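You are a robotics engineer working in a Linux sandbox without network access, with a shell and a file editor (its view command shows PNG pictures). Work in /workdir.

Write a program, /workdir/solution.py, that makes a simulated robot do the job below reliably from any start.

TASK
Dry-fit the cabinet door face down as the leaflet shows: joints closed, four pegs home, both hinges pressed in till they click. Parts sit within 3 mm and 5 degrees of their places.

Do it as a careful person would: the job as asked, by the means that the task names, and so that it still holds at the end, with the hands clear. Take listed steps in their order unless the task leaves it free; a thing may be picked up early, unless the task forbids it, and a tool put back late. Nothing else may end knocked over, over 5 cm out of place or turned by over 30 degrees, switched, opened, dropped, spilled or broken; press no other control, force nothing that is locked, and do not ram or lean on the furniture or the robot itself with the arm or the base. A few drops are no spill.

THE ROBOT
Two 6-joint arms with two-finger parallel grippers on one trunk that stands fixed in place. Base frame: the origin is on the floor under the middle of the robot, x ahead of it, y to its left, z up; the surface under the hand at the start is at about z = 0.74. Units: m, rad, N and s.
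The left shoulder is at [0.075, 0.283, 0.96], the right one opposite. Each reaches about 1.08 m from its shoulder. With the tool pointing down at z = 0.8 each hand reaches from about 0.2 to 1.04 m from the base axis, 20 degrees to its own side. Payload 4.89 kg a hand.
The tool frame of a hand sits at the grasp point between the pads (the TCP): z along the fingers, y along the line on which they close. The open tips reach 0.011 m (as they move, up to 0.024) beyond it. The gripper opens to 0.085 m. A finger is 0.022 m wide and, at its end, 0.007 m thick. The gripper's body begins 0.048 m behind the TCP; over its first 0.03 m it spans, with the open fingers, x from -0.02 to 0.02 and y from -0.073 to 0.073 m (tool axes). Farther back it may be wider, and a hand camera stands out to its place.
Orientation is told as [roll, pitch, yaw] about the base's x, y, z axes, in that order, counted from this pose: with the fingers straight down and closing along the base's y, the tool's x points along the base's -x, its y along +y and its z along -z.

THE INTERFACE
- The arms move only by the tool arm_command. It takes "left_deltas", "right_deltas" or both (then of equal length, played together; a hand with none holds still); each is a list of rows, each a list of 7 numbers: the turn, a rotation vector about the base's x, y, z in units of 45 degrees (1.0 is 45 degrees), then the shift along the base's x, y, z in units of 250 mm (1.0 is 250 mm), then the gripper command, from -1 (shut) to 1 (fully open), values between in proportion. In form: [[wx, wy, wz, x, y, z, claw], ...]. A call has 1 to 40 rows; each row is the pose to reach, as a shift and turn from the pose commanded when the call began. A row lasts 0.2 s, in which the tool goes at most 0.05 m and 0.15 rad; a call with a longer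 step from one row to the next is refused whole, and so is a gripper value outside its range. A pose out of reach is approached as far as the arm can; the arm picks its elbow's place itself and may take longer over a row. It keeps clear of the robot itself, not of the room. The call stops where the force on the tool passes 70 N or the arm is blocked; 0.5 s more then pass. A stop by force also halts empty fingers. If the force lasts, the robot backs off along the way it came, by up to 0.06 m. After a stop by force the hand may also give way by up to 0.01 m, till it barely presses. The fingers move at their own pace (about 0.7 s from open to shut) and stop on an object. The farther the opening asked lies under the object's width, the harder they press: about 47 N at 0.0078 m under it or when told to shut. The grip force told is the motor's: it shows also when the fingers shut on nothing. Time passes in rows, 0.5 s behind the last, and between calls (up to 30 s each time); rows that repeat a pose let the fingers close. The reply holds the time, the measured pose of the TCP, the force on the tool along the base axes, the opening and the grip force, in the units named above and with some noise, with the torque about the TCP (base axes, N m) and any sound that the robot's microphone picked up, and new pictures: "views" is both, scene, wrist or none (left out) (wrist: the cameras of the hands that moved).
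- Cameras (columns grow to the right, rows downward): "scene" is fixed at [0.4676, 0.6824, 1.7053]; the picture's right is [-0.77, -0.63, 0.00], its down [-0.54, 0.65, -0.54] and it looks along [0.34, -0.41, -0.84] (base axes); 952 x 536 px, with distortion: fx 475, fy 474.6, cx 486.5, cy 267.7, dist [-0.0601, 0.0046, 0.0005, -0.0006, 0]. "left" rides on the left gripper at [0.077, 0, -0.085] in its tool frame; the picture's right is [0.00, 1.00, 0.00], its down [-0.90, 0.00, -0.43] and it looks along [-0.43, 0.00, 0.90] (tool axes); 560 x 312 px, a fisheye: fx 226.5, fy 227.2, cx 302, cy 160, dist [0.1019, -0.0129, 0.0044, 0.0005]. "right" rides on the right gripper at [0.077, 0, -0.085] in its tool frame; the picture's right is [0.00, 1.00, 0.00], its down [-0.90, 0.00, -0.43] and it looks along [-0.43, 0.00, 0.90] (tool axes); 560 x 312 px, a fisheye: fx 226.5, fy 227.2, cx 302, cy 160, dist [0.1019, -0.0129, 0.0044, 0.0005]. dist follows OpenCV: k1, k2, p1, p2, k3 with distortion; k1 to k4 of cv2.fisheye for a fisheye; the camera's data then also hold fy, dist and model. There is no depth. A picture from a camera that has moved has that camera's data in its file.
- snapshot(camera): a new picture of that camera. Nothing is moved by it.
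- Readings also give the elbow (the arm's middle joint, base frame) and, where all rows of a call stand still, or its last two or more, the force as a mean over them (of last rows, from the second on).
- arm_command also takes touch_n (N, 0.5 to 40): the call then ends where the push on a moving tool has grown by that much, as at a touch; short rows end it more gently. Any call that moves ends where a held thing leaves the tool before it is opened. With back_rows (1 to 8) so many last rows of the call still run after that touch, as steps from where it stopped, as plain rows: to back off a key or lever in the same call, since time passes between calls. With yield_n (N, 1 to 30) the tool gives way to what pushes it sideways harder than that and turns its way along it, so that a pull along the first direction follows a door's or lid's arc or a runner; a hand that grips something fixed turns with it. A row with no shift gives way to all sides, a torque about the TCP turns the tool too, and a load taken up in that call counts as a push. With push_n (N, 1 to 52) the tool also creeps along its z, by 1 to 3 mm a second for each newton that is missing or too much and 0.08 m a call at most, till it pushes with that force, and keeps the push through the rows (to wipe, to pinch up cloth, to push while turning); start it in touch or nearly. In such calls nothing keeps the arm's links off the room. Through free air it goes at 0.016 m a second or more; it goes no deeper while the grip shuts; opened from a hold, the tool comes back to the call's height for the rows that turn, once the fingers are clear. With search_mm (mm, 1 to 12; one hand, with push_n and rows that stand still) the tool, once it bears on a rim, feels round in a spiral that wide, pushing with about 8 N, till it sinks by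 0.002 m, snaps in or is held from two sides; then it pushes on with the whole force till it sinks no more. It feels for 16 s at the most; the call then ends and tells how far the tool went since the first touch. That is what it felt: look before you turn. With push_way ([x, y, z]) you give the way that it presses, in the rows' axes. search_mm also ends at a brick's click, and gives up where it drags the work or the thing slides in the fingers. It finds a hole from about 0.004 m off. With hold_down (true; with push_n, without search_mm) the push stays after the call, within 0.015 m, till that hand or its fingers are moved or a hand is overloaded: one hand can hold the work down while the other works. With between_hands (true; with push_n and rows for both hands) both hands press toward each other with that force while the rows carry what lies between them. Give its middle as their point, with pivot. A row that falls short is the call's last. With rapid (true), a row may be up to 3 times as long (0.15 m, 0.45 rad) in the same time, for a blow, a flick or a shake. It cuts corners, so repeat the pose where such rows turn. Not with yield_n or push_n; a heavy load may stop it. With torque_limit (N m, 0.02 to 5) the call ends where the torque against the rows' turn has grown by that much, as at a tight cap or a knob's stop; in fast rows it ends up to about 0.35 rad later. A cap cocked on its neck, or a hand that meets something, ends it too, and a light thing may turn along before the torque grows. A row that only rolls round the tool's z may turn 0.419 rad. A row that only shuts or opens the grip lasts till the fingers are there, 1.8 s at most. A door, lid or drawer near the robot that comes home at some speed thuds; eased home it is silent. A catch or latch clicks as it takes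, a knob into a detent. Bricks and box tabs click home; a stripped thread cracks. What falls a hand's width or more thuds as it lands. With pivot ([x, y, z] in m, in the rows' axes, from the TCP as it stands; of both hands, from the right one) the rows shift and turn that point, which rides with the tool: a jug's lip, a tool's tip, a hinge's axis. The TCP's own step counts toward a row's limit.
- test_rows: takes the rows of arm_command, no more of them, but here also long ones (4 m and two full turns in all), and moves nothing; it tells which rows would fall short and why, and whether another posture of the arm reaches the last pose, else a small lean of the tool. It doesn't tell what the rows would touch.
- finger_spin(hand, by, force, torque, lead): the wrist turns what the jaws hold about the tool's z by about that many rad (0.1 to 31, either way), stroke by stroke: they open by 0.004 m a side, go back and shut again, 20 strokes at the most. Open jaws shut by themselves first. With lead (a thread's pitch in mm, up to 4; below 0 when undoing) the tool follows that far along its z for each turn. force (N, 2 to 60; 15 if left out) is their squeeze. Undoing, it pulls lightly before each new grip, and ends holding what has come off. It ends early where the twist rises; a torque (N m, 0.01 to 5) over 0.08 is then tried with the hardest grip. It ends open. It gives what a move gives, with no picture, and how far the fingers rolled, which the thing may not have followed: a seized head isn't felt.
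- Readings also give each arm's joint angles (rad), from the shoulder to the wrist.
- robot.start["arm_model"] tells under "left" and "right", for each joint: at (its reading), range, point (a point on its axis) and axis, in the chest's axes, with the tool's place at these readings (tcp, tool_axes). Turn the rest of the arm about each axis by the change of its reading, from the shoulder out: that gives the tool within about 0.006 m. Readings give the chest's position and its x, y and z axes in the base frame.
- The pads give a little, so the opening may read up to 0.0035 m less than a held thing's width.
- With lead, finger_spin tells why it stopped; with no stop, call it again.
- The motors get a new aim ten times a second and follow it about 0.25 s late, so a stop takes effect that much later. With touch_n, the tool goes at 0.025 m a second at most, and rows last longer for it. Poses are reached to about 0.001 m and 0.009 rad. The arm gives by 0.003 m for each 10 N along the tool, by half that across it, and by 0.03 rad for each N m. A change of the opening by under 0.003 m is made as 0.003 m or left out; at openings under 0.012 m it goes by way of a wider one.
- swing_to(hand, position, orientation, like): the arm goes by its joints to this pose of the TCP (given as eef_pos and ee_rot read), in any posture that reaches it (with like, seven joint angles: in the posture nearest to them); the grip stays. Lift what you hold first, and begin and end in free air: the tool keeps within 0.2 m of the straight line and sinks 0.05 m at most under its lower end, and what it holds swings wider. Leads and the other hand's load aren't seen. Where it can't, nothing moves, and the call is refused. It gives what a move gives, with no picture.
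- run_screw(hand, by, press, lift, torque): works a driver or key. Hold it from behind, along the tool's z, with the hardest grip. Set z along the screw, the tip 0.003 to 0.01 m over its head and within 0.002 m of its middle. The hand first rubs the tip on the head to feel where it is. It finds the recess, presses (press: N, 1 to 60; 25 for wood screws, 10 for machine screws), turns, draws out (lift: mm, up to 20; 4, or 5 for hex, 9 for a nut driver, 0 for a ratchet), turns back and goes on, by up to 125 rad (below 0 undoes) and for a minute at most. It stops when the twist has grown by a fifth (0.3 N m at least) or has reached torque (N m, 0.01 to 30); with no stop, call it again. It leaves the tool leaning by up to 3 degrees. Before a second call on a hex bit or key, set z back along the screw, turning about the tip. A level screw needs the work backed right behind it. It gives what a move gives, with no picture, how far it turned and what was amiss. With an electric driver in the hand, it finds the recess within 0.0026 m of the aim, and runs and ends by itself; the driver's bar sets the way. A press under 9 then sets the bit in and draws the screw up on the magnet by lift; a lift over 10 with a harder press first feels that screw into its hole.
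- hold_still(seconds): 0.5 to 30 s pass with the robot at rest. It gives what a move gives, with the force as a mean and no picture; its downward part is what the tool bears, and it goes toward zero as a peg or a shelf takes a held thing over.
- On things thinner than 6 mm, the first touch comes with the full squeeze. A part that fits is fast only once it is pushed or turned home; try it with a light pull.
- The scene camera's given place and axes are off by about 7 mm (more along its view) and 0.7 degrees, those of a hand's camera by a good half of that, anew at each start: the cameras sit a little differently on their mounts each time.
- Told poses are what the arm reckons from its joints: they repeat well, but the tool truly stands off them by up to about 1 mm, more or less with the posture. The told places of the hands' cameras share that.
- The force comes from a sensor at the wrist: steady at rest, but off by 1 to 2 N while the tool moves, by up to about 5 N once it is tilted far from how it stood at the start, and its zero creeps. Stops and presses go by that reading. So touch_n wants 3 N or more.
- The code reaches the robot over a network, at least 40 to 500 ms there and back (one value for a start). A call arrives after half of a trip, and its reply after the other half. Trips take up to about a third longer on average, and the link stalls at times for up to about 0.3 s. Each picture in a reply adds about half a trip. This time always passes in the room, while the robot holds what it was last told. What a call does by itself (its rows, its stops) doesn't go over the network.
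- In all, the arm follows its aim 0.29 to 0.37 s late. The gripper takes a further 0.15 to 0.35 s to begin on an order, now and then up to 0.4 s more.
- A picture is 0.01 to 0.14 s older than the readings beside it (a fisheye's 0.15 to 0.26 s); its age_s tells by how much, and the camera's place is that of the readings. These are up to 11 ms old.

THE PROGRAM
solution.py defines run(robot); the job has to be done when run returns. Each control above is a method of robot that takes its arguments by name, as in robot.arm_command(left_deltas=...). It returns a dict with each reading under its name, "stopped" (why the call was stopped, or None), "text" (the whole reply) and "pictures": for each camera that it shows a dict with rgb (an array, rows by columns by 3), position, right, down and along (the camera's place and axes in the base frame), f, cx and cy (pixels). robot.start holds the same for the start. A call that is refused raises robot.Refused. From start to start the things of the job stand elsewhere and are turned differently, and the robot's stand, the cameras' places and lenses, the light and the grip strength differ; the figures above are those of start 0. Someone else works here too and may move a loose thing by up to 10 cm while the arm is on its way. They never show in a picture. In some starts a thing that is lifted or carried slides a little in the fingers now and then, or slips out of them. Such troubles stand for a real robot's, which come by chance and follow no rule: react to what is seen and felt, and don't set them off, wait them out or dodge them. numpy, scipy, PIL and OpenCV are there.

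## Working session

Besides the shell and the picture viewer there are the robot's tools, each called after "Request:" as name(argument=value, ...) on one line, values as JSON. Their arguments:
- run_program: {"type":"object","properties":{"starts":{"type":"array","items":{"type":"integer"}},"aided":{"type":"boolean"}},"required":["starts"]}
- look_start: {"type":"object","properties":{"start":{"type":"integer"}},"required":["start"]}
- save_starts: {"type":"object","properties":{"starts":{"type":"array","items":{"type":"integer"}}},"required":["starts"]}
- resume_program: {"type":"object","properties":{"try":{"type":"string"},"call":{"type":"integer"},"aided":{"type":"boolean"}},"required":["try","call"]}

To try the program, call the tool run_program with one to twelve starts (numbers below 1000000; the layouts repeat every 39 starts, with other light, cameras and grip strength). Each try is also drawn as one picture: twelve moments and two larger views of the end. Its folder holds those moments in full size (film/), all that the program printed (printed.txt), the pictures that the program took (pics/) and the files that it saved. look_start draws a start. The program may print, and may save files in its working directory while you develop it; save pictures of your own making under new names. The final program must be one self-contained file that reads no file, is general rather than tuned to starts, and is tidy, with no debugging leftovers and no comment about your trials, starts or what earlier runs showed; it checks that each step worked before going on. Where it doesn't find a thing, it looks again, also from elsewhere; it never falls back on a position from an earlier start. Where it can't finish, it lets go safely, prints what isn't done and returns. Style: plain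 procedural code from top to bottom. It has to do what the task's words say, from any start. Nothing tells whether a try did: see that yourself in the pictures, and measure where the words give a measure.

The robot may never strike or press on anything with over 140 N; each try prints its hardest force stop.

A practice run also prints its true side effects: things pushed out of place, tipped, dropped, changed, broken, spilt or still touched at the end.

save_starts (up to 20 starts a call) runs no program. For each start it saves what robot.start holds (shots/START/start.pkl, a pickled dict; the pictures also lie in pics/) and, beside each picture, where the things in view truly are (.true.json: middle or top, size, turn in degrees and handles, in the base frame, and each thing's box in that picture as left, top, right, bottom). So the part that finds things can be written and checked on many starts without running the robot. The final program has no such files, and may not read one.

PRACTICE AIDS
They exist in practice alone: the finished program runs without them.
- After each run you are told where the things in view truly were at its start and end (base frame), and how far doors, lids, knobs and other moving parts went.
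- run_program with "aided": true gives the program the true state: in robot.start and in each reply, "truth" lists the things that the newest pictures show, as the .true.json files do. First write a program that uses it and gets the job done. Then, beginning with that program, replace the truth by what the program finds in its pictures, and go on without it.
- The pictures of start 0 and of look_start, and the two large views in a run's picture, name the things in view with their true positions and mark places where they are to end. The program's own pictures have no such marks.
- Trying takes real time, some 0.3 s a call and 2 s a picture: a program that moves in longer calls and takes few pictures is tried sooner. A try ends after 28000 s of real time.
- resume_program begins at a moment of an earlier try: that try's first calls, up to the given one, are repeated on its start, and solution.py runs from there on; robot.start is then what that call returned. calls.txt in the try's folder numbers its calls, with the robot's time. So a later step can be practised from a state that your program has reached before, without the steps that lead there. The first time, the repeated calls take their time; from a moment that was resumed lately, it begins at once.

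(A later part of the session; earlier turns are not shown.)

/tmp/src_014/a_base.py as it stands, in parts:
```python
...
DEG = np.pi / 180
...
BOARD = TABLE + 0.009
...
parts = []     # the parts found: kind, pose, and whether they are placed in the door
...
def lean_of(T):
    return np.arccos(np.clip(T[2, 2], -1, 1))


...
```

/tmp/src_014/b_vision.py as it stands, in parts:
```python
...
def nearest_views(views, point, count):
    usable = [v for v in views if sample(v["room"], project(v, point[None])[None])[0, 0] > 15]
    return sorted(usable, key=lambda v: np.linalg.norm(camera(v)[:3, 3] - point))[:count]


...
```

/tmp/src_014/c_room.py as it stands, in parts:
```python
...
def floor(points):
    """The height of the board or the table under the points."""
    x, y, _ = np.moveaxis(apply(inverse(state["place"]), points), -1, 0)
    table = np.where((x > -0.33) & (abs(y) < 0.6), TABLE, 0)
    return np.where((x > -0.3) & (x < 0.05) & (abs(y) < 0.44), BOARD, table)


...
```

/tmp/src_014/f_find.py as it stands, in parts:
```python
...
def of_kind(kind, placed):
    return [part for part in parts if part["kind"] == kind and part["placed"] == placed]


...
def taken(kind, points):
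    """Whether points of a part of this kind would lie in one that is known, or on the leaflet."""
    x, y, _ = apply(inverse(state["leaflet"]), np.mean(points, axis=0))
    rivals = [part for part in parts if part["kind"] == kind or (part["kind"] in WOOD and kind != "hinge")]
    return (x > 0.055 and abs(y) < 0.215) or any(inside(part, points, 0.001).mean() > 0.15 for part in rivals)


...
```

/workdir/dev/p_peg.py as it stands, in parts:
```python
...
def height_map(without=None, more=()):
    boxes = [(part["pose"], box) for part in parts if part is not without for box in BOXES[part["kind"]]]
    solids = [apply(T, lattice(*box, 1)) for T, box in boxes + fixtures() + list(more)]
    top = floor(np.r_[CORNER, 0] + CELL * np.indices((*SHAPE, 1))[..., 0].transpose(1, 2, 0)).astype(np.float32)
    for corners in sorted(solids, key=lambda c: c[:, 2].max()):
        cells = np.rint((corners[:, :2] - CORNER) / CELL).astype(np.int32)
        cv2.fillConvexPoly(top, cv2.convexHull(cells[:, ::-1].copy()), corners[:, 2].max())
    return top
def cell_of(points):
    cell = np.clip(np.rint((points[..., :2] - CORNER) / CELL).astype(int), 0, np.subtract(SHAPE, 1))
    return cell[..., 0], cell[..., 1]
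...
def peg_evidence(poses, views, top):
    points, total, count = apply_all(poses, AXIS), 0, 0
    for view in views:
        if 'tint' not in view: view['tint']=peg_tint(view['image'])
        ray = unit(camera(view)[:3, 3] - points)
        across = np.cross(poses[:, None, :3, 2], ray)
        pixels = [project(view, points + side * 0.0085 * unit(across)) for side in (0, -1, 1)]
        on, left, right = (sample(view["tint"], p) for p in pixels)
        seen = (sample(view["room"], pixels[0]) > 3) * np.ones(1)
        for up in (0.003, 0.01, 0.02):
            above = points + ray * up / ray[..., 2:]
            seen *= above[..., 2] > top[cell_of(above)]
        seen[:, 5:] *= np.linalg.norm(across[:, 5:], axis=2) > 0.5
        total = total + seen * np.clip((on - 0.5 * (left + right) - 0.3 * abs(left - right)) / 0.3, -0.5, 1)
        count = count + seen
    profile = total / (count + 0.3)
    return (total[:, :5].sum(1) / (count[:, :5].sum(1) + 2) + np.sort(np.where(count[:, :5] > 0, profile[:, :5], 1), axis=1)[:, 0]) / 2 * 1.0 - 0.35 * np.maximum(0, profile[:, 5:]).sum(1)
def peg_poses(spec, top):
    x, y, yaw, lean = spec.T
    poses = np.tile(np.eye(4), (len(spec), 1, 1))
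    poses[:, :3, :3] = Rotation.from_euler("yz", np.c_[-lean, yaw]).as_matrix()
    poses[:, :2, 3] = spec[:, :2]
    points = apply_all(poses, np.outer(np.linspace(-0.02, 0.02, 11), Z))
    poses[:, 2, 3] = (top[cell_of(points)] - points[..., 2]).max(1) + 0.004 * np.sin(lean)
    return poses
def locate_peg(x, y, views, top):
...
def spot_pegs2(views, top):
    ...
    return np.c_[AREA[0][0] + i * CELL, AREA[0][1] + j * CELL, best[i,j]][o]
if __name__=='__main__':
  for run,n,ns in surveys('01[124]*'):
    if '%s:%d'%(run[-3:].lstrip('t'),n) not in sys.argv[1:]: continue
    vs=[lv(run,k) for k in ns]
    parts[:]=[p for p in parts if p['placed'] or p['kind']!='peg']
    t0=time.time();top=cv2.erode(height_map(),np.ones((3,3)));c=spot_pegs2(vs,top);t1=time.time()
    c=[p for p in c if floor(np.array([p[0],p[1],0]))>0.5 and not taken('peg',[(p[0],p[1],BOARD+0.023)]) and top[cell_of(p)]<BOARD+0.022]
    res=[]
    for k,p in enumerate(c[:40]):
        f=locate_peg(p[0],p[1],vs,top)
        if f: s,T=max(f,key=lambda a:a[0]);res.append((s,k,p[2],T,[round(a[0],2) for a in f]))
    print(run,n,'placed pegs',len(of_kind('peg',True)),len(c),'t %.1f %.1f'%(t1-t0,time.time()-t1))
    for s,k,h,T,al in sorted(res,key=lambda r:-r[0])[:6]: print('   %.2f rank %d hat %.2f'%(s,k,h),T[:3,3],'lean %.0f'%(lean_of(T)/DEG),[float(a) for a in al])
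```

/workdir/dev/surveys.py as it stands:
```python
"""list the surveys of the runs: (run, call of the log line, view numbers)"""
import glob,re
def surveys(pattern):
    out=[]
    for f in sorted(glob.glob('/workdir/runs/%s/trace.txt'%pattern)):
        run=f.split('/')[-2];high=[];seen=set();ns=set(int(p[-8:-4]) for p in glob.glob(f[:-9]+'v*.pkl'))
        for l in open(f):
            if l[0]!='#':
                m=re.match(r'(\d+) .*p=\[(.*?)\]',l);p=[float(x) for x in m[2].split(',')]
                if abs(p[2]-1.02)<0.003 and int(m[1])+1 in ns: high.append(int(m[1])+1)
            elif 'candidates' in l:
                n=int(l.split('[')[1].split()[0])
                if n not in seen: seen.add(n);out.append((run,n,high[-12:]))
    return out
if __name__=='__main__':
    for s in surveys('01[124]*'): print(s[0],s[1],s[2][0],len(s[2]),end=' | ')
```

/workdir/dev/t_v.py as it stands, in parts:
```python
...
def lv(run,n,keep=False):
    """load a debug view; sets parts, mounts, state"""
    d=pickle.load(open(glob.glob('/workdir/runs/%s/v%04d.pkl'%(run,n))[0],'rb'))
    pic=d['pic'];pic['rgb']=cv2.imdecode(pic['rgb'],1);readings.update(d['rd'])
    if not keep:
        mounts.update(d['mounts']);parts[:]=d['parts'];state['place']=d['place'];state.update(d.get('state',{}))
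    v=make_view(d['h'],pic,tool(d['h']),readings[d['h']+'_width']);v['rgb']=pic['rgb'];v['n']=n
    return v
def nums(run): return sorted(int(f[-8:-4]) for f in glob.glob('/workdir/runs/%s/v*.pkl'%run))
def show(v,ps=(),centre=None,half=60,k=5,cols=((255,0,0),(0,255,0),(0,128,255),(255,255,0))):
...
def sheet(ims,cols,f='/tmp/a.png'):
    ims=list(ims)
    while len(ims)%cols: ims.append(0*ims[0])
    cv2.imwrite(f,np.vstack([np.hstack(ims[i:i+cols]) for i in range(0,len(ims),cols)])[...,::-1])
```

```bash
cd /workdir; python3 - <<'E'
s=open('dev/p_peg.py').read()
i=s.index("    profile = total / (count + 0.3)");j=s.index("def peg_poses")
s=s[:i]+'''    mean = total[:, :5].sum(1) / (count[:, :5].sum(1) + 2)
    weakest = ((total[:, :5] + mean[:, None] / 2) / (count[:, :5] + 0.5)).min(1)
    return (mean + weakest) / 2 - 0.35 * np.maximum(0, total[:, 5:] / (count[:, 5:] + 0.3)).sum(1)
'''+s[j:]
i=s.index("if __name__")
s=s[:i]+'''if __name__=='__main__':
  out=[]
  for run,n,ns in surveys('01[124]*'):
    if '%s:%d'%(run[-3:].lstrip('t'),n) not in sys.argv[1:]: continue
    vs=[lv(run,k) for k in ns]
    parts[:]=[p for p in parts if p['placed'] or p['kind']!='peg']
    top=cv2.erode(height_map(),np.ones((3,3)));c=spot_pegs2(vs,top)
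    c=[p for p in c if floor(np.array([p[0],p[1],0]))>0.5 and not taken('peg',[(p[0],p[1],BOARD+0.023)]) and top[cell_of(p)]<BOARD+0.022]
    res=[]
    for k,p in enumerate(c[:25]):
        f=locate_peg(p[0],p[1],vs,top)
        if f: s,T=max(f,key=lambda a:a[0]);res.append((s,k,p[2],T,[round(a[0],2) for a in f]))
    keep=[]
    for r in sorted(res,key=lambda r:-r[0]):
        if all(np.linalg.norm(r[3][:3,3]-q[3][:3,3])>0.01 for q in keep): keep.append(r)
    m=4-len(of_kind('peg',True))
    print(run[-3:],n,'loose',m,' | '.join('%.2f r%d (%.3f %.3f %.3f) %.0f'%(s,k,*T[:3,3],lean_of(T)/DEG)+(' ||' if i==m-1 else '') for i,(s,k,h,T,al) in enumerate(keep[:m+2])))
'''
open('dev/p_peg.py','w').write(s)
E
python3 dev/surveys.py | tr '|' '\n' | grep "start10[4679]\|start111\|start9\|start85\|start4[27]" | awk '$2>330{printf "%s:%s ", substr($1,10), $2}'; echo; (python3 dev/p_peg.py 101:583 101:633 101:677 101:721 103:776 103:820 103:865 111:628 107:335  > /tmp/o1 &  python3 dev/p_peg.py 104:488 104:555 106:479 106:548 106:699 111:437 111:481 111:552 > /tmp/o2; wait); cat /tmp/o1 /tmp/o2
```

```text
42:525 42:561 42:597 42:623 42:649 47:471 47:542 47:568 47:594 47:630 47:656 47:692 47:718 47:744 47:801 47:827 47:853 85:553 85:653 93:479 93:645 104:488 104:555 104:1435 104:1495 104:2926 104:4233 104:4294 104:4474 104:6534 106:479 106:548 106:702 106:728 106:867 106:955 106:981 106:1033 106:1170 106:1196 106:1338 106:1364 106:1506 106:1532 107:335 107:559 109:376 109:402 109:428 109:465 109:491 109:517 109:607 109:633 109:659 109:707 109:733 109:759 109:834 109:860 109:886 109:1009 109:1035 109:1061 109:1105 109:1131 109:1157 109:1201 109:1227 109:1253 109:1297 109:1323 109:1349 109:1408 109:1434 109:1460 109:1504 109:1530 109:1556 111:437 111:482 111:508 111:553 111:628 
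101 583 loose 1 0.83 r0 (0.692 -0.141 0.753) 90 || | 0.35 r10 (0.597 0.504 0.760) 0 | 0.33 r15 (0.596 0.525 0.760) 0
101 633 loose 1 0.56 r0 (0.695 -0.051 0.753) 90 || | 0.35 r6 (1.131 0.365 0.756) 49 | 0.30 r8 (0.948 0.101 0.767) 90
101 677 loose 1 0.71 r0 (0.695 -0.050 0.753) 90 || | 0.41 r12 (0.596 0.491 0.760) 0 | 0.37 r10 (0.597 0.522 0.760) 0
101 721 loose 1 0.67 r1 (0.695 -0.051 0.753) 90 || | 0.38 r6 (0.948 0.186 0.767) 90 | 0.35 r5 (0.948 0.263 0.767) 90
103 776 loose 1 0.56 r1 (0.743 -0.077 0.769) 0 || | 0.33 r3 (0.596 0.444 0.760) 0 | 0.32 r4 (0.925 0.413 0.769) 0
103 820 loose 1 0.62 r1 (0.744 -0.077 0.769) 0 || | 0.34 r4 (0.597 0.448 0.760) 0 | 0.28 r12 (0.669 0.033 0.753) 90
103 865 loose 1 0.48 r0 (0.743 -0.079 0.769) 0 || | 0.29 r2 (0.925 0.412 0.769) 0 | 0.29 r3 (1.170 0.265 0.756) 50
107 335 loose 4 0.60 r4 (0.897 0.012 0.769) 0 | 0.40 r0 (0.902 -0.061 0.782) 0 | 0.37 r1 (0.901 -0.103 0.782) 0 | 0.36 r6 (0.739 0.656 0.760) 0 || | 0.35 r2 (0.900 -0.141 0.782) 0 | 0.30 r7 (0.596 0.538 0.760) 0
111 628 loose 2 0.73 r2 (0.636 -0.031 0.753) 90 | 0.67 r0 (0.617 0.030 0.753) 90 || | 0.50 r10 (0.594 0.494 0.760) 0 | 0.48 r1 (0.969 0.383 0.775) 66
104 488 loose 3 0.81 r2 (0.864 0.271 0.753) 90 | 0.45 r0 (0.898 -0.199 0.782) 0 | 0.41 r1 (0.897 -0.239 0.782) 0 || | 0.30 r4 (0.948 -0.056 0.767) 90 | 0.28 r6 (0.878 -0.119 0.753) 90
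104 555 loose 3 0.82 r0 (0.865 0.296 0.753) 90 | 0.44 r2 (0.897 -0.240 0.782) 0 | 0.41 r7 (0.899 -0.200 0.782) 0 || | 0.34 r18 (0.948 0.101 0.767) 90 | 0.31 r10 (0.949 -0.048 0.767) 90
106 479 loose 3 0.36 r0 (0.899 -0.189 0.782) 0 | 0.36 r3 (1.131 0.367 0.756) 49 | 0.35 r2 (0.901 -0.111 0.782) 0 || | 0.34 r1 (0.901 -0.151 0.782) 0 | 0.25 r17 (0.878 -0.171 0.753) 90
106 548 loose 3 0.37 r2 (0.900 -0.151 0.782) 0 | 0.35 r1 (0.886 0.255 0.788) 0 | 0.34 r0 (0.899 -0.190 0.782) 0 || | 0.26 r5 (0.948 0.148 0.767) 90 | 0.26 r9 (0.949 0.190 0.767) 90
111 437 loose 3 0.87 r1 (0.890 0.253 0.772) 90 | 0.44 r2 (0.955 0.278 0.757) 46 | 0.41 r3 (0.897 -0.193 0.782) 0 || | 0.41 r0 (0.896 -0.154 0.781) 36 | 0.36 r4 (0.964 0.397 0.774) 90
```

```bash
cd /workdir; grep "^##" runs/014_start107/trace.txt | awk -F'[][ ]' '$3>330 && $3<412' | grep "peg" | cut -c1-200; cat > /tmp/v1.py <<'E'
exec(open('/workdir/dev/t_v.py').read())
ims=[]
for run,p,lo,hi in (('014_start107',[0.897,0.012,0.769],310,336),('014_start107',[0.897,0.012,0.769],382,400),('014_start111',[0.594,0.494,0.76],600,630),('014_start101',[0.597,0.504,0.76],556,583)):
    vs=[lv(run,n) for n in nums(run) if lo<=n<=hi]
    near=nearest_views(vs,np.array(p),6)
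    ims+=[show(v,centre=p,half=40,k=3) for v in near]
    ims+=[0*ims[0]]*(6-len(near))
sheet(ims,6)
E
python3 /tmp/v1.py
```

```text
## [335 698s] candidates peg [(0.89), (0.88), (0.87), (0.86), (0.86), (0.86), (0.63)]
## [335 698s] found peg [ 0.9007 -0.1013  0.769 ] yaw 0.0 lean 0.0
## [335 698s] found peg [ 0.9005 -0.1417  0.769 ] yaw -0.1 lean 0.0
## [335 698s] found peg [ 0.9009 -0.0611  0.769 ] yaw 0.0 lean 0.0
## [335 698s] found peg [0.8834 0.0169 0.769 ] yaw 0.1 lean 0.0
## [382 823s] ==== step peg cpu 126
## [386 830s] take peg [0.8834 0.0169 0.769 ] yaw -29.9 lean 0.0 left cost 0.9 tool [0.881 0.018 0.8  ] [  0. -10. -30.] -> [0.885 0.058 0.803] [  0. -10. -30.] True
## [392 838s] confirm peg 0.63 peg [0.8879 0.0119 0.769 ] yaw -29.9 lean 0.0 moved [ 4.6 -5.  -0. ] -0.05deg
## [398 848s] in hand peg 0.86 6 [-6.7 -0.6  1.2]
## [403 857s] entered peg 0 0 5.0 F [0.1 0.5 0.5]
## [408 864s] peg at [0.  0.  0.2] -0.14deg True
```

```bash
cd /workdir; ls; wc -l src/*; cat build.py; cat src/a_base.py
```

```text
build.py
dev
pics
runs
shots
solution.py
src
start0
  118 src/a_base.py
  453 src/b_vision.py
   84 src/c_room.py
  139 src/d_motion.py
  119 src/e_plan.py
  174 src/f_find.py
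  132 src/g_handle.py
  392 src/h_steps.py
   58 src/z_run.py
 1669 total
"""python3 build.py [final | CHECKPOINT.pkl]"""
import glob,sys,base64,os
src="".join(open(f).read() for f in sorted(glob.glob('/workdir/src/[a-z]_*.py')))
arg=sys.argv[1] if len(sys.argv)>1 else ''
if arg=='final':
    src="".join(l for l in src.splitlines(True) if not l.rstrip().endswith('# DBG'))
else:
    src+=open('/workdir/dev/dbg.py').read()+"RESUME = %r\nMAX_TROUBLES = %s\nSLIP = %s\n"%(base64.b64encode(open(arg,"rb").read()) if arg else None,os.environ.get("MT",3),os.environ.get("SLIP",0))
open('/workdir/solution.py','w').write(src);compile(src,'s','exec');print(len(src.splitlines()),'lines')
"""Dry-fit the beadboard cabinet door: rails, planks, plain stile, pegs, hinges."""
import cv2
import numpy as np
from scipy.spatial.transform import Rotation

X, Y, Z = np.eye(3)
DEG = np.pi / 180
TABLE = 0.74
BOARD = TABLE + 0.009
SIDE = {"left": 1, "right": -1}

# A wooden part's frame lies in the middle of its top face, y along it, the grooved or
# mortised side towards -x. A peg's lies in its middle, z along it. A hinge's lies in its
# middle, z up the arm, x towards the narrow side of the flange.
WOOD = {"hinge stile": (0.150, 0.150, 0.019),  # half length without and with tenons, thickness
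        "plain stile": (0.150, 0.150, 0.019),
        "rail": (0.076, 0.104, 0.019),
        "plank": (0.099, 0.107, 0.012)}
COUNT = {"hinge stile": 1, "plain stile": 1, "rail": 2, "plank": 3, "hinge": 2, "peg": 4}
FLANGE = [(-0.0183, -0.0305), (-0.003, -0.031), (0.0182, -0.0168),
          (0.0182, 0.0168), (-0.003, 0.031), (-0.0183, 0.0305)]
BOXES = {"hinge stile": [((-0.025, -0.15, -0.019), (0.025, 0.15, 0))],
         "plain stile": [((-0.025, -0.15, -0.019), (0.025, 0.15, 0))],
         "rail": [((-0.025, -0.076, -0.019), (0.025, 0.076, 0)),
                  ((-0.015, -0.104, -0.0125), (0.015, 0.104, -0.0065))],
         "plank": [((-0.025, -0.107, -0.012), (0.025, 0.107, 0))],
         "hinge": [((-0.016, -0.016, -0.039), (0.016, 0.016, -0.027)),
                   ((-0.0185, -0.03, -0.027), (0, 0.03, -0.025)),
                   ((0, -0.02, -0.027), (0.0185, 0.02, -0.025)),
                   ((-0.003, -0.009, -0.025), (0.01, 0.009, 0.039))],
         "peg": [((-0.004, -0.004, -0.02), (0.004, 0.004, 0.02))]}

state = {}     # the robot, the openings that its hands were last told, and the place of the door
aims = {}      # the poses that the hands were last told
readings = {}  # the robot's newest readings
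parts = []     # the parts found: kind, pose, and whether they are placed in the door


class Trouble(Exception):
    """A step did not go as it should."""


# ---------------------------------------------------------------- geometry

def turn(vector):
    return Rotation.from_rotvec(vector).as_matrix()


def turn_vector(R):
    return Rotation.from_matrix(R).as_rotvec()


def unit(v):
    return v / (np.linalg.norm(v, axis=-1, keepdims=True) + 1e-12)


def wrap(angle):
    return (angle + np.pi) % (2 * np.pi) - np.pi


def frame(position=(0, 0, 0), yaw=0.0, pitch=0.0, roll=0.0):
    T = np.eye(4)
    T[:3, :3] = Rotation.from_euler("xyz", [roll, pitch, yaw]).as_matrix()
    T[:3, 3] = position
    return T


def inverse(T):
    return np.linalg.inv(T)


def apply(T, points):
    return np.asarray(points) @ T[:3, :3].T + T[:3, 3]


def apply_all(poses, points):
    return points @ poses[..., :3, :3].swapaxes(-1, -2) + poses[..., None, :3, 3]


def dot(a, b):
    return (a * b).sum(-1)


def shifted(T, by):
    return frame(by) @ T


def turned(T, vector):
    T = T.copy()
    T[:3, :3] = turn(vector) @ T[:3, :3]
    return T


def yaw_of(T):
    return np.arctan2(-T[0, 1], T[1, 1])


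def lean_of(T):
    return np.arccos(np.clip(T[2, 2], -1, 1))


def flat(T, z):
    return frame([T[0, 3], T[1, 3], z], yaw_of(T))


def lattice(low, high, gap):
    lines = [np.linspace(a, b, int((b - a) / gap) + 2) for a, b in zip(low, high)]
    return np.stack(np.meshgrid(*lines), -1).reshape(-1, len(low))


def body(kind):
    return np.vstack([lattice(low, high, 0.026) for low, high in BOXES[kind]])


def inside(part, points, margin):
    q = apply(inverse(part["pose"]), points)
    return np.any([((q > np.subtract(low, margin)) & (q < np.add(high, margin))).all(-1)
                   for low, high in BOXES[part["kind"]]], axis=0)
```

```bash
cd /workdir; cat src/b_vision.py
```

```text
# ---------------------------------------------------------------- cameras

mounts = {}  # for each hand, its camera's true pose as seen from the TCP in the camera's told axes


def camera(view):
    return view["told"] @ mounts[view["hand"]]


def bend(view, angle):
    k, a = view["dist"], angle * angle
    return angle * (1 + a * (k[0] + a * (k[1] + a * (k[2] + a * k[3]))))


def project(view, points):
    q = apply(inverse(camera(view)), points)
    off = np.hypot(q[..., 0], q[..., 1]) + 1e-12
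    scale = bend(view, np.minimum(np.arctan2(off, q[..., 2]), 1.6)) / off
    return q[..., :2] * scale[..., None] * view["focus"] + view["centre"]


def rays(view, pixels):
    q = (pixels - view["centre"]) / view["focus"]
    off = np.linalg.norm(q, axis=-1, keepdims=True) + 1e-12
    angles = np.linspace(0, 1.6, 800)
    angle = np.interp(off, bend(view, angles), angles)
    return np.concatenate([q / off * np.sin(angle), np.cos(angle)], -1) @ camera(view)[:3, :3].T


def sample(image, pixels, how=cv2.INTER_LINEAR):
    pixels = pixels.astype(np.float32)
    return cv2.remap(image, pixels[..., 0], pixels[..., 1], how)


def fingertip(opening):
    """How far the fingertips stand out beyond the TCP."""
    return np.sqrt(0.0575 ** 2 - (opening / 2 - 0.0055) ** 2) - 0.033


def make_view(hand, picture, tool, opening):
    """A picture with its camera, and for each pixel how far it is from fingers and rim."""
    told = tool.copy()
    axes = np.array([picture["right"], picture["down"], picture["along"]]).T
    told[:3, :3] = Rotation.from_matrix(axes).as_matrix()
    mounts.setdefault(hand, frame(apply(inverse(told), picture["position"])))
    view = {"hand": hand, "told": told, "tool": tool, "dist": picture["dist"],
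            "focus": np.array([picture["f"], picture["fy"]]),
            "centre": np.array([picture["cx"], picture["cy"]]),
            "image": cv2.GaussianBlur(picture["rgb"].astype(np.float32), (0, 0), 0.6)}
    free = np.zeros(view["image"].shape[:2], np.uint8)
    cv2.circle(free, tuple(int(c) for c in view["centre"]), 278, 1, -1)
    free[:1], free[:, -1:], free[-10:] = 0, 0, 0
    inner, tip = opening / 2, fingertip(opening)
    pad = [(0.011, inner, tip), (0.011, inner + 0.008, tip),
           (0.011, inner, tip - 0.04), (0.011, inner + 0.017, tip - 0.04)]
    links = [(0.018, inner - 0.004, tip - 0.038), (0.018, inner + 0.032, tip - 0.044),
             (0.02, 0.003, -0.07), (0.02, 0.064, -0.07)]
    for side in (-1, 1):
        for shape in (pad, links):
            corners = [(sx * x, side * y, z) for x, y, z in shape for sx in (-1, 1)]
            hull = cv2.convexHull(project(view, apply(tool, corners)).astype(np.int32))
            cv2.fillConvexPoly(free, hull, 0)
    view["room"] = cv2.distanceTransform(free, cv2.DIST_L2, 3)
    return view


def greyness(rgb, wood):
    """Blue in excess of what wood of the given colour has; steel stands out in it."""
    return rgb[..., 2] - rgb[..., 0] * wood[..., 2] / (wood[..., 0] + 1)


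def peg_tint(rgb):
    """How much more purple, and darker, a colour is; a lying peg stands out in it, even in shade."""
    return np.log(np.maximum(rgb, 0) + 8) @ np.float32([1.9, -4.1, 1.9])


# ---------------------------------------------------------------- outlines of the parts
# A row holds a point of an edge, the normal of its face, and the way out of that face.

def edge(a, b, normal, count):
    a, b = np.array(a, float), np.array(b, float)
    steps = (np.arange(count)[:, None] + 1) / (count + 1)
    tail = np.r_[normal, np.cross(unit(b - a), normal)]
    return np.hstack([a + steps * (b - a), np.tile(tail, (count, 1))])


def ring(corners, normal, counts):
    """The edges of a face whose corners run anticlockwise about its normal."""
    ends = zip(corners, np.roll(corners, -1, axis=0), counts)
    return np.vstack([edge(a, b, normal, n) for a, b, n in ends])


def oblong(x0, x1, y0, y1, z, counts):
    return ring([(x0, y0, z), (x1, y0, z), (x1, y1, z), (x0, y1, z)], Z, counts)


def hole(x, y, z, radius, count):
    angle = np.arange(count) * 2 * np.pi / count
    out = np.c_[np.cos(angle), np.sin(angle), 0 * angle]
    return np.hstack([[x, y, z] + radius * out, np.tile(Z, (count, 1)), -out])


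def make_outlines():
    stile = [oblong(-0.025, 0.025, -0.15, 0.15, 0, (12, 28, 12, 28))]
    stile += [hole(-0.013, s * 0.125, 0, 0.0038, 10) for s in (-1, 1)]
    bores = [hole(0.0025, s * 0.07, 0, 0.0173, 20) for s in (-1, 1)]
    bores += [hole(-0.007, y, 0, 0.0038, 6) for y in (-0.0925, -0.0475, 0.0475, 0.0925)]
    rail = [oblong(-0.025, 0.025, -0.076, 0.076, 0, (12, 24, 12, 24))]
    rail += [oblong(-0.015, 0.015, 0.078, 0.104, -0.0065, (0, 4, 0, 4)),
             oblong(-0.015, 0.015, -0.104, -0.078, -0.0065, (0, 4, 0, 4))]
    rail += [hole(0, s * 0.088, -0.0065, 0.0042, 8) for s in (-1, 1)]
    plank = [oblong(-0.025, 0.025, -0.099, 0.099, 0, (16, 24, 16, 24))]
    arm = [(0.0095, -0.009), (0.0095, 0.009), (-0.0028, 0.008), (-0.0028, -0.008)]
    hinge = [ring([(*a, z), (*b, z), (*b, 0.039), (*a, 0.039)], normal, (4 * (z < -0.015), 16, 8, 16))
             for a, b, normal, z in zip(arm, np.roll(arm, -1, 0), (X, Y, -X, -Y), (-0.018, -0.012, -0.011, -0.012))]
    hinge += [ring([(x, y, -0.025) for x, y in FLANGE], Z, (5, 9, 2, 9, 5, 16)),
              oblong(-0.001, 0.0095, -0.0077, 0.0077, 0.039, (4, 4, 4, 4))]
    pads = []  # of the open hand, in the tool's frame
    for s in (-1, 1):
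        a, b, c, d = [(0.0097, s * 0.049, 0.009), (0.0097, s * 0.042, 0.009),
                      (-0.0095, s * 0.042, 0.009), (-0.0095, s * 0.042, -0.028)]
        for start, end, normal in ((b, a, X), (c, b, -s * Y), (d, c, -s * Y)):
            pads.append(edge(*(start, end)[::-s], normal, 8))
    return {"hinge stile": np.vstack(stile + bores), "plain stile": np.vstack(stile), "pads": np.vstack(pads),
            "rail": np.vstack(rail), "plank": np.vstack(plank), "hinge": np.vstack(hinge)}


OUTLINES = make_outlines()


def peg_outline(eye, low, high):
    """The flanks and ends of a peg's length between two heights, for an eye in the peg's frame."""
    front = unit(eye * [1, 1, 0])
    side = np.cross(Z, front)
    ends = np.array([low + 0.0008, high - 0.0008])[:, None] * Z
    rows = [edge(*(ends + s * 0.004 * side)[::s], front, 8) for s in (-1, 1)]
    for end, z in ((-1, low), (1, high)):
        away = front * (-1 if (eye[2] - z) * end > 0 else 1)
        for angle in np.linspace(-0.8, 0.8, 6):
            out = away * np.cos(angle) + side * np.sin(angle)
            point = 0.0044 * out + z * Z if abs(z) < 0.02 else 0.0036 * out + end * 0.0196 * Z
            normal = unit(eye - point)
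            rim = unit(np.cross(np.cross(Z, out), normal))
            rows.append([np.r_[point, normal, rim * np.sign(rim @ (out + end * Z * abs(normal @ front)))]])
    return np.vstack(rows)


def outline(part, view):
    """The points of a part's outline that the view shows, their edges' ways, their ways out,
    and, where the flank under them shows as well, the points at its foot."""
    T = view["tool"] if part["kind"] == "pads" else part["pose"]
    eye = apply(inverse(T), camera(view)[:3, 3])
    rows = peg_outline(eye, part.get("sunk", 0) - 0.02, 0.02) if part["kind"] == "peg" else OUTLINES[part["kind"]]
    shown = (unit(eye - rows[:, :3]) * rows[:, 3:6]).sum(1) > 0.25
    if part["kind"] == "hinge":  # only steel that faces upwards looks grey
        shown &= rows[:, 3:6] @ T[2, :3] > 0.7
    if part["kind"] != "pads":
        shown &= sample(view["room"], project(view, apply(T, rows[:, :3]))[None])[0] > 4
    for other in parts if part.get("placed") and part["kind"] in WOOD else []:
        if other is not part and other["placed"]:  # joints hide edges
            shown &= ~inside(other, apply(T, rows[:, :3]), 0.002 if other["kind"] in WOOD else 0.005)
    point, normal, out = np.hsplit(rows[shown], 3)
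    near = dot(eye - point, out) > 0
    if part["kind"] == "hinge":  # its rounded edges look grey farther down
        point[:, 2] -= near * (normal[:, 2] > 0.9) * np.where(point[:, 2] > 0, 0.004, 0.0017)
    foot = point.copy()
    if part["kind"] in WOOD:
        rim = (abs(point[:, 0]) > 0.0249) | (abs(point[:, 1]) > 0.149)
        foot[rim & near, 2] = -WOOD[part["kind"]][2]
    return apply(T, point), np.cross(normal, out) @ T[:3, :3].T, out @ T[:3, :3].T, apply(T, foot)


# ---------------------------------------------------------------- fitting outlines to pictures

def find_edges(part, view, reach):
    """For each point of the outline in view, the nearest clear edge within reach (pixels)."""
    point, along, out, foot = outline(part, view)
    if not len(point):
        return None
    pixel = project(view, point)
    tangent = unit(project(view, point + 1e-4 * along) - pixel)
    across = tangent[:, ::-1] * [1, -1]
    across *= np.sign(((project(view, point + 1e-4 * out) - pixel) * across).sum(1))[:, None]
    steps = np.arange(-reach - 1, reach + 1.01, 0.25)
    line = np.vstack([pixel, project(view, foot)])[:, None] + steps[:, None] * np.tile(across, (2, 1))[:, None]
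    profile = np.mean([sample(view["image"], line + k * np.tile(tangent, (2, 1))[:, None], cv2.INTER_CUBIC)
                       for k in (-1, 0, 1)], axis=0)
    drop = (profile[:, :-4] - profile[:, 4:]) / (profile.mean((1, 2))[:, None, None] + 25)
    if part["kind"] == "hinge":
        around = sample(view["image"], (pixel + 7 * across)[None])[0]
        slope = 2.5 * greyness(drop, np.median(around, axis=0))
    elif part["kind"] == "peg" and lean_of(part["pose"]) > 1:
        slope = peg_tint(profile[:, :-4]) - peg_tint(profile[:, 4:])
    else:
        expected = (drop.sum(2) > 0) == (part["kind"] in WOOD)  # wood is light, pegs and pads are dark
        slope = np.linalg.norm(drop, axis=2) * np.where(expected, 1, 0.5)
    steps, slope = steps[2:-2], np.mean(np.vsplit(slope, 2), axis=0)
    peaks = (slope[:, 1:-1] >= slope[:, 2:]) & (slope[:, 1:-1] > slope[:, :-2])
    merit = peaks * slope[:, 1:-1] * np.exp(-0.5 * (steps[1:-1] / (0.6 * reach)) ** 2)
    row, best = np.arange(len(point)), merit.argmax(1) + 1
    before, peak, after = (slope[row, best + k] for k in (-1, 0, 1))
    offset = steps[best] + 0.25 * np.clip((after - before) / (4 * peak - 2 * before - 2 * after + 1e-9), -1, 1)
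    found = pixel + offset[:, None] * across
    plane = unit(np.cross(rays(view, found - tangent), rays(view, found + tangent)))
    return point, plane, np.clip(peak / 0.1, 0, 1) * (merit.max(1) > 0.015), offset


def agreement(part, views):
    """The share of a part's outline that the views confirm, and the number of points judged."""
    found = [f for f in (find_edges(part, view, 3) for view in views) if f]
    good = np.concatenate([[0]] + [f[2] * (abs(f[3]) < 1.2) for f in found])
    return good.mean(), len(good) - 1


def fit(group, views, reaches=(5, 3, 2, 1.5), give=0.0003, calibrate=False):
    """Move the parts till their outlines lie on the edges seen. Their height and lean stay
    within about give (m); with calibrate the mount of the views' camera is fitted as well."""
    first = [part["pose"].copy() for part in group]
    size = 6 * len(group) + 6
    stiff = 1 / np.array([0.02, 0.02, give, 12 * give, 12 * give, 0.3]) ** 2
    for reach in np.repeat(reaches, 2):
        H, g = np.zeros((size, size)), np.zeros(size)
        for i, part in enumerate(group):
            T, own = part["pose"], np.arange(6 * i, 6 * i + 6)
            H[own, own] += 1e16 if part["kind"] == "pads" else stiff
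            g[own] += stiff * np.r_[T[:3, 3] - first[i][:3, 3], turn_vector(T[:3, :3] @ first[i][:3, :3].T)]
            for view in views:
                found = find_edges(part, view, reach)
                if not found:
                    continue
                point, plane, strength, offset = found
                C = camera(view)
                ray = point - C[:3, 3]
                pull = plane * view["focus"][0] / np.linalg.norm(ray, axis=1)[:, None]
                J = np.hstack([pull, np.cross(point - T[:3, 3], pull),
                               -pull @ C[:3, :3], -np.cross(ray, pull) @ C[:3, :3]])
                weight = strength / (1 + (offset / (0.3 * reach)) ** 2)
                index = np.r_[own, size - 6:size]
                H[np.ix_(index, index)] += J.T @ (J * weight[:, None])
                g[index] += J.T @ (weight * (pull * ray).sum(1))
        H[-6:, -6:] += np.eye(6) * (1e4 if calibrate else 1e16)
        step = -np.linalg.solve(H, g).reshape(-1, 6)
        for part, s in zip(group, step):
            part["pose"] = turned(shifted(part["pose"], s[:3]), s[3:])
        if calibrate:
            mounts[views[0]["hand"]] = mounts[views[0]["hand"]] @ frame(step[-1, :3], *step[-1, :2:-1])


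# ---------------------------------------------------------------- finding parts from above

CELL = 0.002
REST = {kind: [frame([0, 0, WOOD[kind][2]])] for kind in WOOD}  # how parts lie on a level top
REST["hinge"] = [frame([0, 0, z], 0, -lean * DEG) @ frame(yaw=roll * DEG) for z, lean, roll in
                 ((0.012, 104, 0), (0.039, 0, 0), (0.016, 96, 180), (0.0195, 99, 124), (0.0195, 99, -124))]
REST["peg"] = [frame([0, 0, 0.004], 0, -90 * DEG), frame([0, 0, 0.02])]
HOLDER_DEPTH = 0.013


def mosaic(views, low, high, level):
    """The views laid onto a level: rows along x, columns along y."""
    x, y = np.meshgrid(*(np.arange(a, b, CELL) for a, b in zip(low, high)), indexing="ij")
    points = np.dstack([x, y, np.full_like(x, level)])
    total = 0
    for view in views:
        pixels = project(view, points)
        far = np.linalg.norm(points - camera(view)[:3, 3], axis=2)
        weight = np.clip(sample(view["room"], pixels) / 15 - 0.4, 0, 1) ** 2 * (0.35 / far) ** 12
        total = total + np.dstack([sample(view["image"], pixels), np.ones_like(x)]) * weight[..., None]
    total = total + 1e-5 * cv2.GaussianBlur(total, (0, 0), 8) + 1e-9 * total.mean((0, 1)) + 1e-20  # fills what is unseen
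    return (total[..., :3] / total[..., 3:]).astype(np.float32)


def patch(image, x, y, half_x, half_y):
    """At each cell, the mean over an oblong that lies at (x, y) from it."""
    size = (2 * round(half_y / CELL) + 1, 2 * round(half_x / CELL) + 1)
    return np.roll(cv2.blur(image, size), (-round(x / CELL), -round(y / CELL)), (0, 1))


def likeness(kind, light, grey, tint):
    """How much each cell looks like the middle of an unturned part of this kind."""
    if kind in WOOD:
        half = WOOD[kind][0]
        drops = [patch(light, s * 0.02, t * half / 2, 0.002, half / 2 - 0.004)
                 - patch(light, s * 0.03, t * half / 2, 0.002, half / 2 - 0.004)
                 for s in (-1, 1) for t in (-1, 1)]
        for t in (-1, 1):
            if kind == "rail":
                drops.append(patch(light, 0, t * 0.096, 0.01, 0.004) - patch(light, 0, t * 0.112, 0.01, 0.002))
                drops += [patch(light, s * 0.02, t * 0.07, 0.002, 0.002)
                          - patch(light, s * 0.022, t * 0.086, 0.002, 0.006) for s in (-1, 1)]
            else:
                drops.append(patch(light, 0, t * (half - 0.006), 0.018, 0.002)
                             - patch(light, 0, t * (half + 0.008), 0.018, 0.004))
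            if kind == "hinge stile":
                drops.append(patch(light, 0, t * 0.03, 0.014, 0.01) - patch(light, 0.002, t * 0.07, 0.01, 0.01))
    elif kind == "lying peg":
        drops = [patch(tint, x, 0, 0.006, 0.002) - patch(tint, x, s * 0.01, 0.006, 0.002)
                 for x in (-0.01, 0.01) for s in (-1, 1)]
        drops += [patch(tint, s * 0.014, 0, 0.002, 0.002) - patch(tint, s * 0.026, 0, 0.002, 0.002) for s in (-1, 1)]
    elif kind == "standing hinge":
        drops = [patch(grey, -0.011, s * 0.02, 0.004, 0.004) - patch(grey, x, s * y, 0.002, 0.004)
                 for s in (-1, 1) for x, y in ((-0.026, 0.02), (-0.011, 0.04), (0.016, 0.03))]
        drops.append(patch(grey, 0.006, 0, 0.008, 0.012) - patch(grey, -0.026, 0, 0.002, 0.02))
    else:
        arm = [patch(grey, x, 0, 0.01, 0.004) - patch(grey, x, s * 0.016, 0.01, 0.002)
               for x in (-0.028, -0.004) for s in (-1, 1)]
        drops = arm + [patch(grey, -0.03, 0, 0.004, 0.004) - patch(grey, -0.05, 0, 0.004, 0.006),
                       patch(grey, 0.03, 0, 0.004, 0.012) - patch(grey, 0.052, 0, 0.002, 0.012)]
        drops += [patch(grey, 0.028, s * 0.014, 0.004, 0.004) - patch(grey, -0.01, s * 0.02, 0.01, 0.004) for s in (-1, 1)]
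    drops = np.tanh(np.array(drops) / 0.2)
    return 0.7 * drops.mean(0) + 0.3 * drops.min(0)


def summits(score, yaw, low):
    """The places (x, y, yaw) where a score peaks, best first."""
    i, j = np.nonzero((score == cv2.dilate(score, np.ones((15, 15)))) & (score > 0.2))
    return np.c_[low[0] + i * CELL, low[1] + j * CELL, yaw[i, j]][np.argsort(-score[i, j])]


def spot(kinds, views, low, high, level=BOARD + 0.016):
    """For each kind, the likeliest places in an area."""
    rgb = mosaic(views, low, high, level) + 8
    images = np.log(rgb.mean(2)), np.log(rgb[..., 2] / rgb[..., 0]), peg_tint(rgb)
    rows, columns, _ = rgb.shape
    side = int(np.hypot(rows, columns)) + 2
    best = {kind: np.full((2, rows, columns), -1.0) for kind in kinds}
    for degrees in range(0, 180, 3):
        M = cv2.getRotationMatrix2D((columns / 2, rows / 2), -degrees, 1)
        M[:, 2] += (side - columns) / 2, (side - rows) / 2
        askew = [cv2.warpAffine(image, M, (side, side), borderMode=cv2.BORDER_REPLICATE) for image in images]
        for kind in kinds:
            for flip in (1, -1) if "hinge" in kind and kind not in WOOD else (1,):
                score = likeness(kind, *(image[::flip, ::flip] for image in askew))[::flip, ::flip]
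                score = cv2.warpAffine(score, M, (columns, rows), flags=cv2.WARP_INVERSE_MAP)
                best[kind][1][score > best[kind][0]] = (degrees + 90 - 90 * flip) * DEG
                best[kind][0] = np.maximum(best[kind][0], score)
    return {kind: summits(score, yaw, low) for kind, (score, yaw) in best.items()}


def spot_pegs(views, low, high):
    """Places that look dark at all the heights of a standing peg."""
    darkness = []
    for level in (0.017, 0.024, 0.031):
        green = np.log(mosaic(views, low, high, BOARD + level)[..., 1] + 8)
        darkness.append(patch(green, 0, 0, 0.012, 0.012) - patch(green, 0, 0, 0.002, 0.002))
    return summits(2 * np.min(darkness, axis=0), 0 * green, low)


def ground(point):
    """The height of what a loose part rests on at a point: the door, the board or the table."""
    point = np.r_[point[:2], BOARD + 0.015]
    on_door = any(inside(part, point, 0.001) for part in parts if part["placed"] and part["kind"] in WOOD)
    return BOARD + 0.019 if on_door else float(floor(point))


def guesses(shape, x, y, yaw):
    """Poses that a part spotted at this place may have."""
    below = ground([x, y])
    if shape in WOOD:
        top = BOARD + WOOD[shape][2]
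        leans = [(0, 0, 0), (0, 12, 0), (0, -12, 0), (0, 0, 4), (0, 0, -4)]
        if state["overviews"] > 1:  # it may have fallen onto another part
            leans += [(0.019, 0, 0), (0.01, 0, 6), (0.01, 0, -6), (0.01, 22, 0), (0.01, -22, 0)]
        flips = (0, np.pi) if "stile" in shape else (0,)
        return [frame([x, y, top + z], yaw + flip, a * DEG, b * DEG) for z, a, b in leans for flip in flips]
    if shape == "peg":
        return [frame([x, y, below + 0.02])]
    if shape == "lying peg":
        return [frame([x, y, z], yaw) @ REST["peg"][0] for z in {below, float(floor(np.array([x, y, 0])))}]
    if shape == "standing hinge":
        return [frame([x, y, below + 0.039], yaw + a * DEG) for a in (0, -20, 20, 180)]
    lying = [rest for rest in REST["hinge"] if lean_of(rest) > 1]
    ledges = [frame([x, y, max(below, BOARD) - 0.0045], yaw, a * DEG, b * DEG) @ rest  # partly over an edge
              for rest in lying[:2] for a, b in ((8, 0), (-8, 0), (-3, 11), (-3, -11))]
    return [frame([x, y, below], yaw) @ rest for rest in lying] + ledges


def nearest_views(views, point, count):
    usable = [v for v in views if sample(v["room"], project(v, point[None])[None])[0, 0] > 15]
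    return sorted(usable, key=lambda v: np.linalg.norm(camera(v)[:3, 3] - point))[:count]


def nearest_rest(kind, pose):
    return max(REST[kind], key=lambda T: T[2, :3] @ pose[2, :3])


def resting(kind, pose):
    """The nearest pose in which a part rests on a level top."""
    rest = nearest_rest(kind, pose)
    up = pose[:3, :3] @ rest[2, :3]
    level = turned(pose, unit(np.cross(up, Z)) * np.arccos(np.clip(up[2], -1, 1)))
    level[2, 3] = ground(pose[:3, 3]) + rest[2, 3]
    return level


def recognise(kind, poses, views):
    """The best fit of a part that begins at one of the poses, with its agreement."""
    found = []
    for pose in poses:
        near = nearest_views(views, pose[:3, 3], 4)
        part = {"kind": kind, "placed": False, "pose": pose, "level": False}
        if kind == "peg":
            tries = [dict(part, sunk=sunk) for sunk in (0, HOLDER_DEPTH) if not sunk or lean_of(pose) < 1]
        else:
            fit([part], near, (5, 3), give=0.001)
            fit([part], near, (3, 2, 1.5), give=0.01 if kind in WOOD else 0.003)
            level = resting(kind, part["pose"])
            tries = [dict(part, pose=level)]
            if lean_of(part["pose"] @ inverse(level)) > 2 * DEG or abs((part["pose"] - level)[2, 3]) > 0.003:
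                found.append(dict(part, score=agreement(part, near)[0]))
        for part in tries:
            fit([part], near, give=1e-5)
            found.append(dict(part, score=agreement(part, near)[0], level=True))
    for part in found:
        points, back_up = apply(part["pose"], body(kind)), part["pose"][2, 0]
        if kind in WOOD:
            part["score"] -= 0.2 * ((points[:, 2] - floor(points.mean(0))).min() < -0.003)
        elif kind == "hinge":
            part["score"] -= 0.2 * ((points[:, 2] - floor(points)).min() < -0.005)
            part["score"] -= 0.3 * (abs(back_up) > 0.75 and (screw_evidence(part, near) > 0.08) == (back_up > 0))
    return max(found, key=lambda part: part["score"] + (0.05 if kind in WOOD else 0.1) * part["level"])


def screw_evidence(hinge, views):
    """How much darker the upper face of a lying hinge's arm is where its front has two screws."""
    y, z = np.meshgrid(np.linspace(-0.002, 0.002, 5), np.linspace(-0.003, 0.003, 7))
    x = 0 * y + (0.0095 if hinge["pose"][2, 0] > 0 else -0.0028)
    dips = []
    for view in views:
        pixels = [project(view, apply(hinge["pose"], np.dstack([x, y, z + at]))) for at in (0.002, 0.024, 0.013, 0.033)]
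        if all(sample(view["room"], p).min() > 2 for p in pixels):
            dark = [np.log(sample(view["image"], p).mean((1, 2)).min() + 8) for p in pixels]
            dips.append((dark[2] + dark[3] - dark[0] - dark[1]) / 2)
    return np.mean(dips) if dips else 0


def groove_evidence(rail, views):
    """Above zero where the views show the dark groove on the side that the rail's pose says."""
    votes = [0]
    for view in views:
        eye = apply(inverse(rail["pose"]), camera(view)[:3, 3])
        side = np.sign(eye[0])
        y, z = np.meshgrid(np.linspace(-0.06, 0.06, 25), np.linspace(-0.003, -0.016, 14))
        pixels = project(view, apply(rail["pose"], np.dstack([0 * y + side * 0.025, y, z])))
        seen = (sample(view["room"], pixels) > 3).all(0)
        if abs(eye[0]) > 0.05 and seen.sum() > 8:
            light = np.log(sample(view["image"], pixels, cv2.INTER_CUBIC)[:, seen].mean((1, 2)) + 8)
            dip = min(light[:4].max(), light[-4:].max()) - light[4:10].min()
            along = unit(pixels[0, -1] - pixels[0, 0])
            size = abs((pixels[0, 12] - pixels[-1, 12]) @ [along[1], -along[0]])
            votes.append(-side * min(dip - 0.06, 0.2) * np.clip(size - 4, 0, 3))
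    return sum(votes)
```

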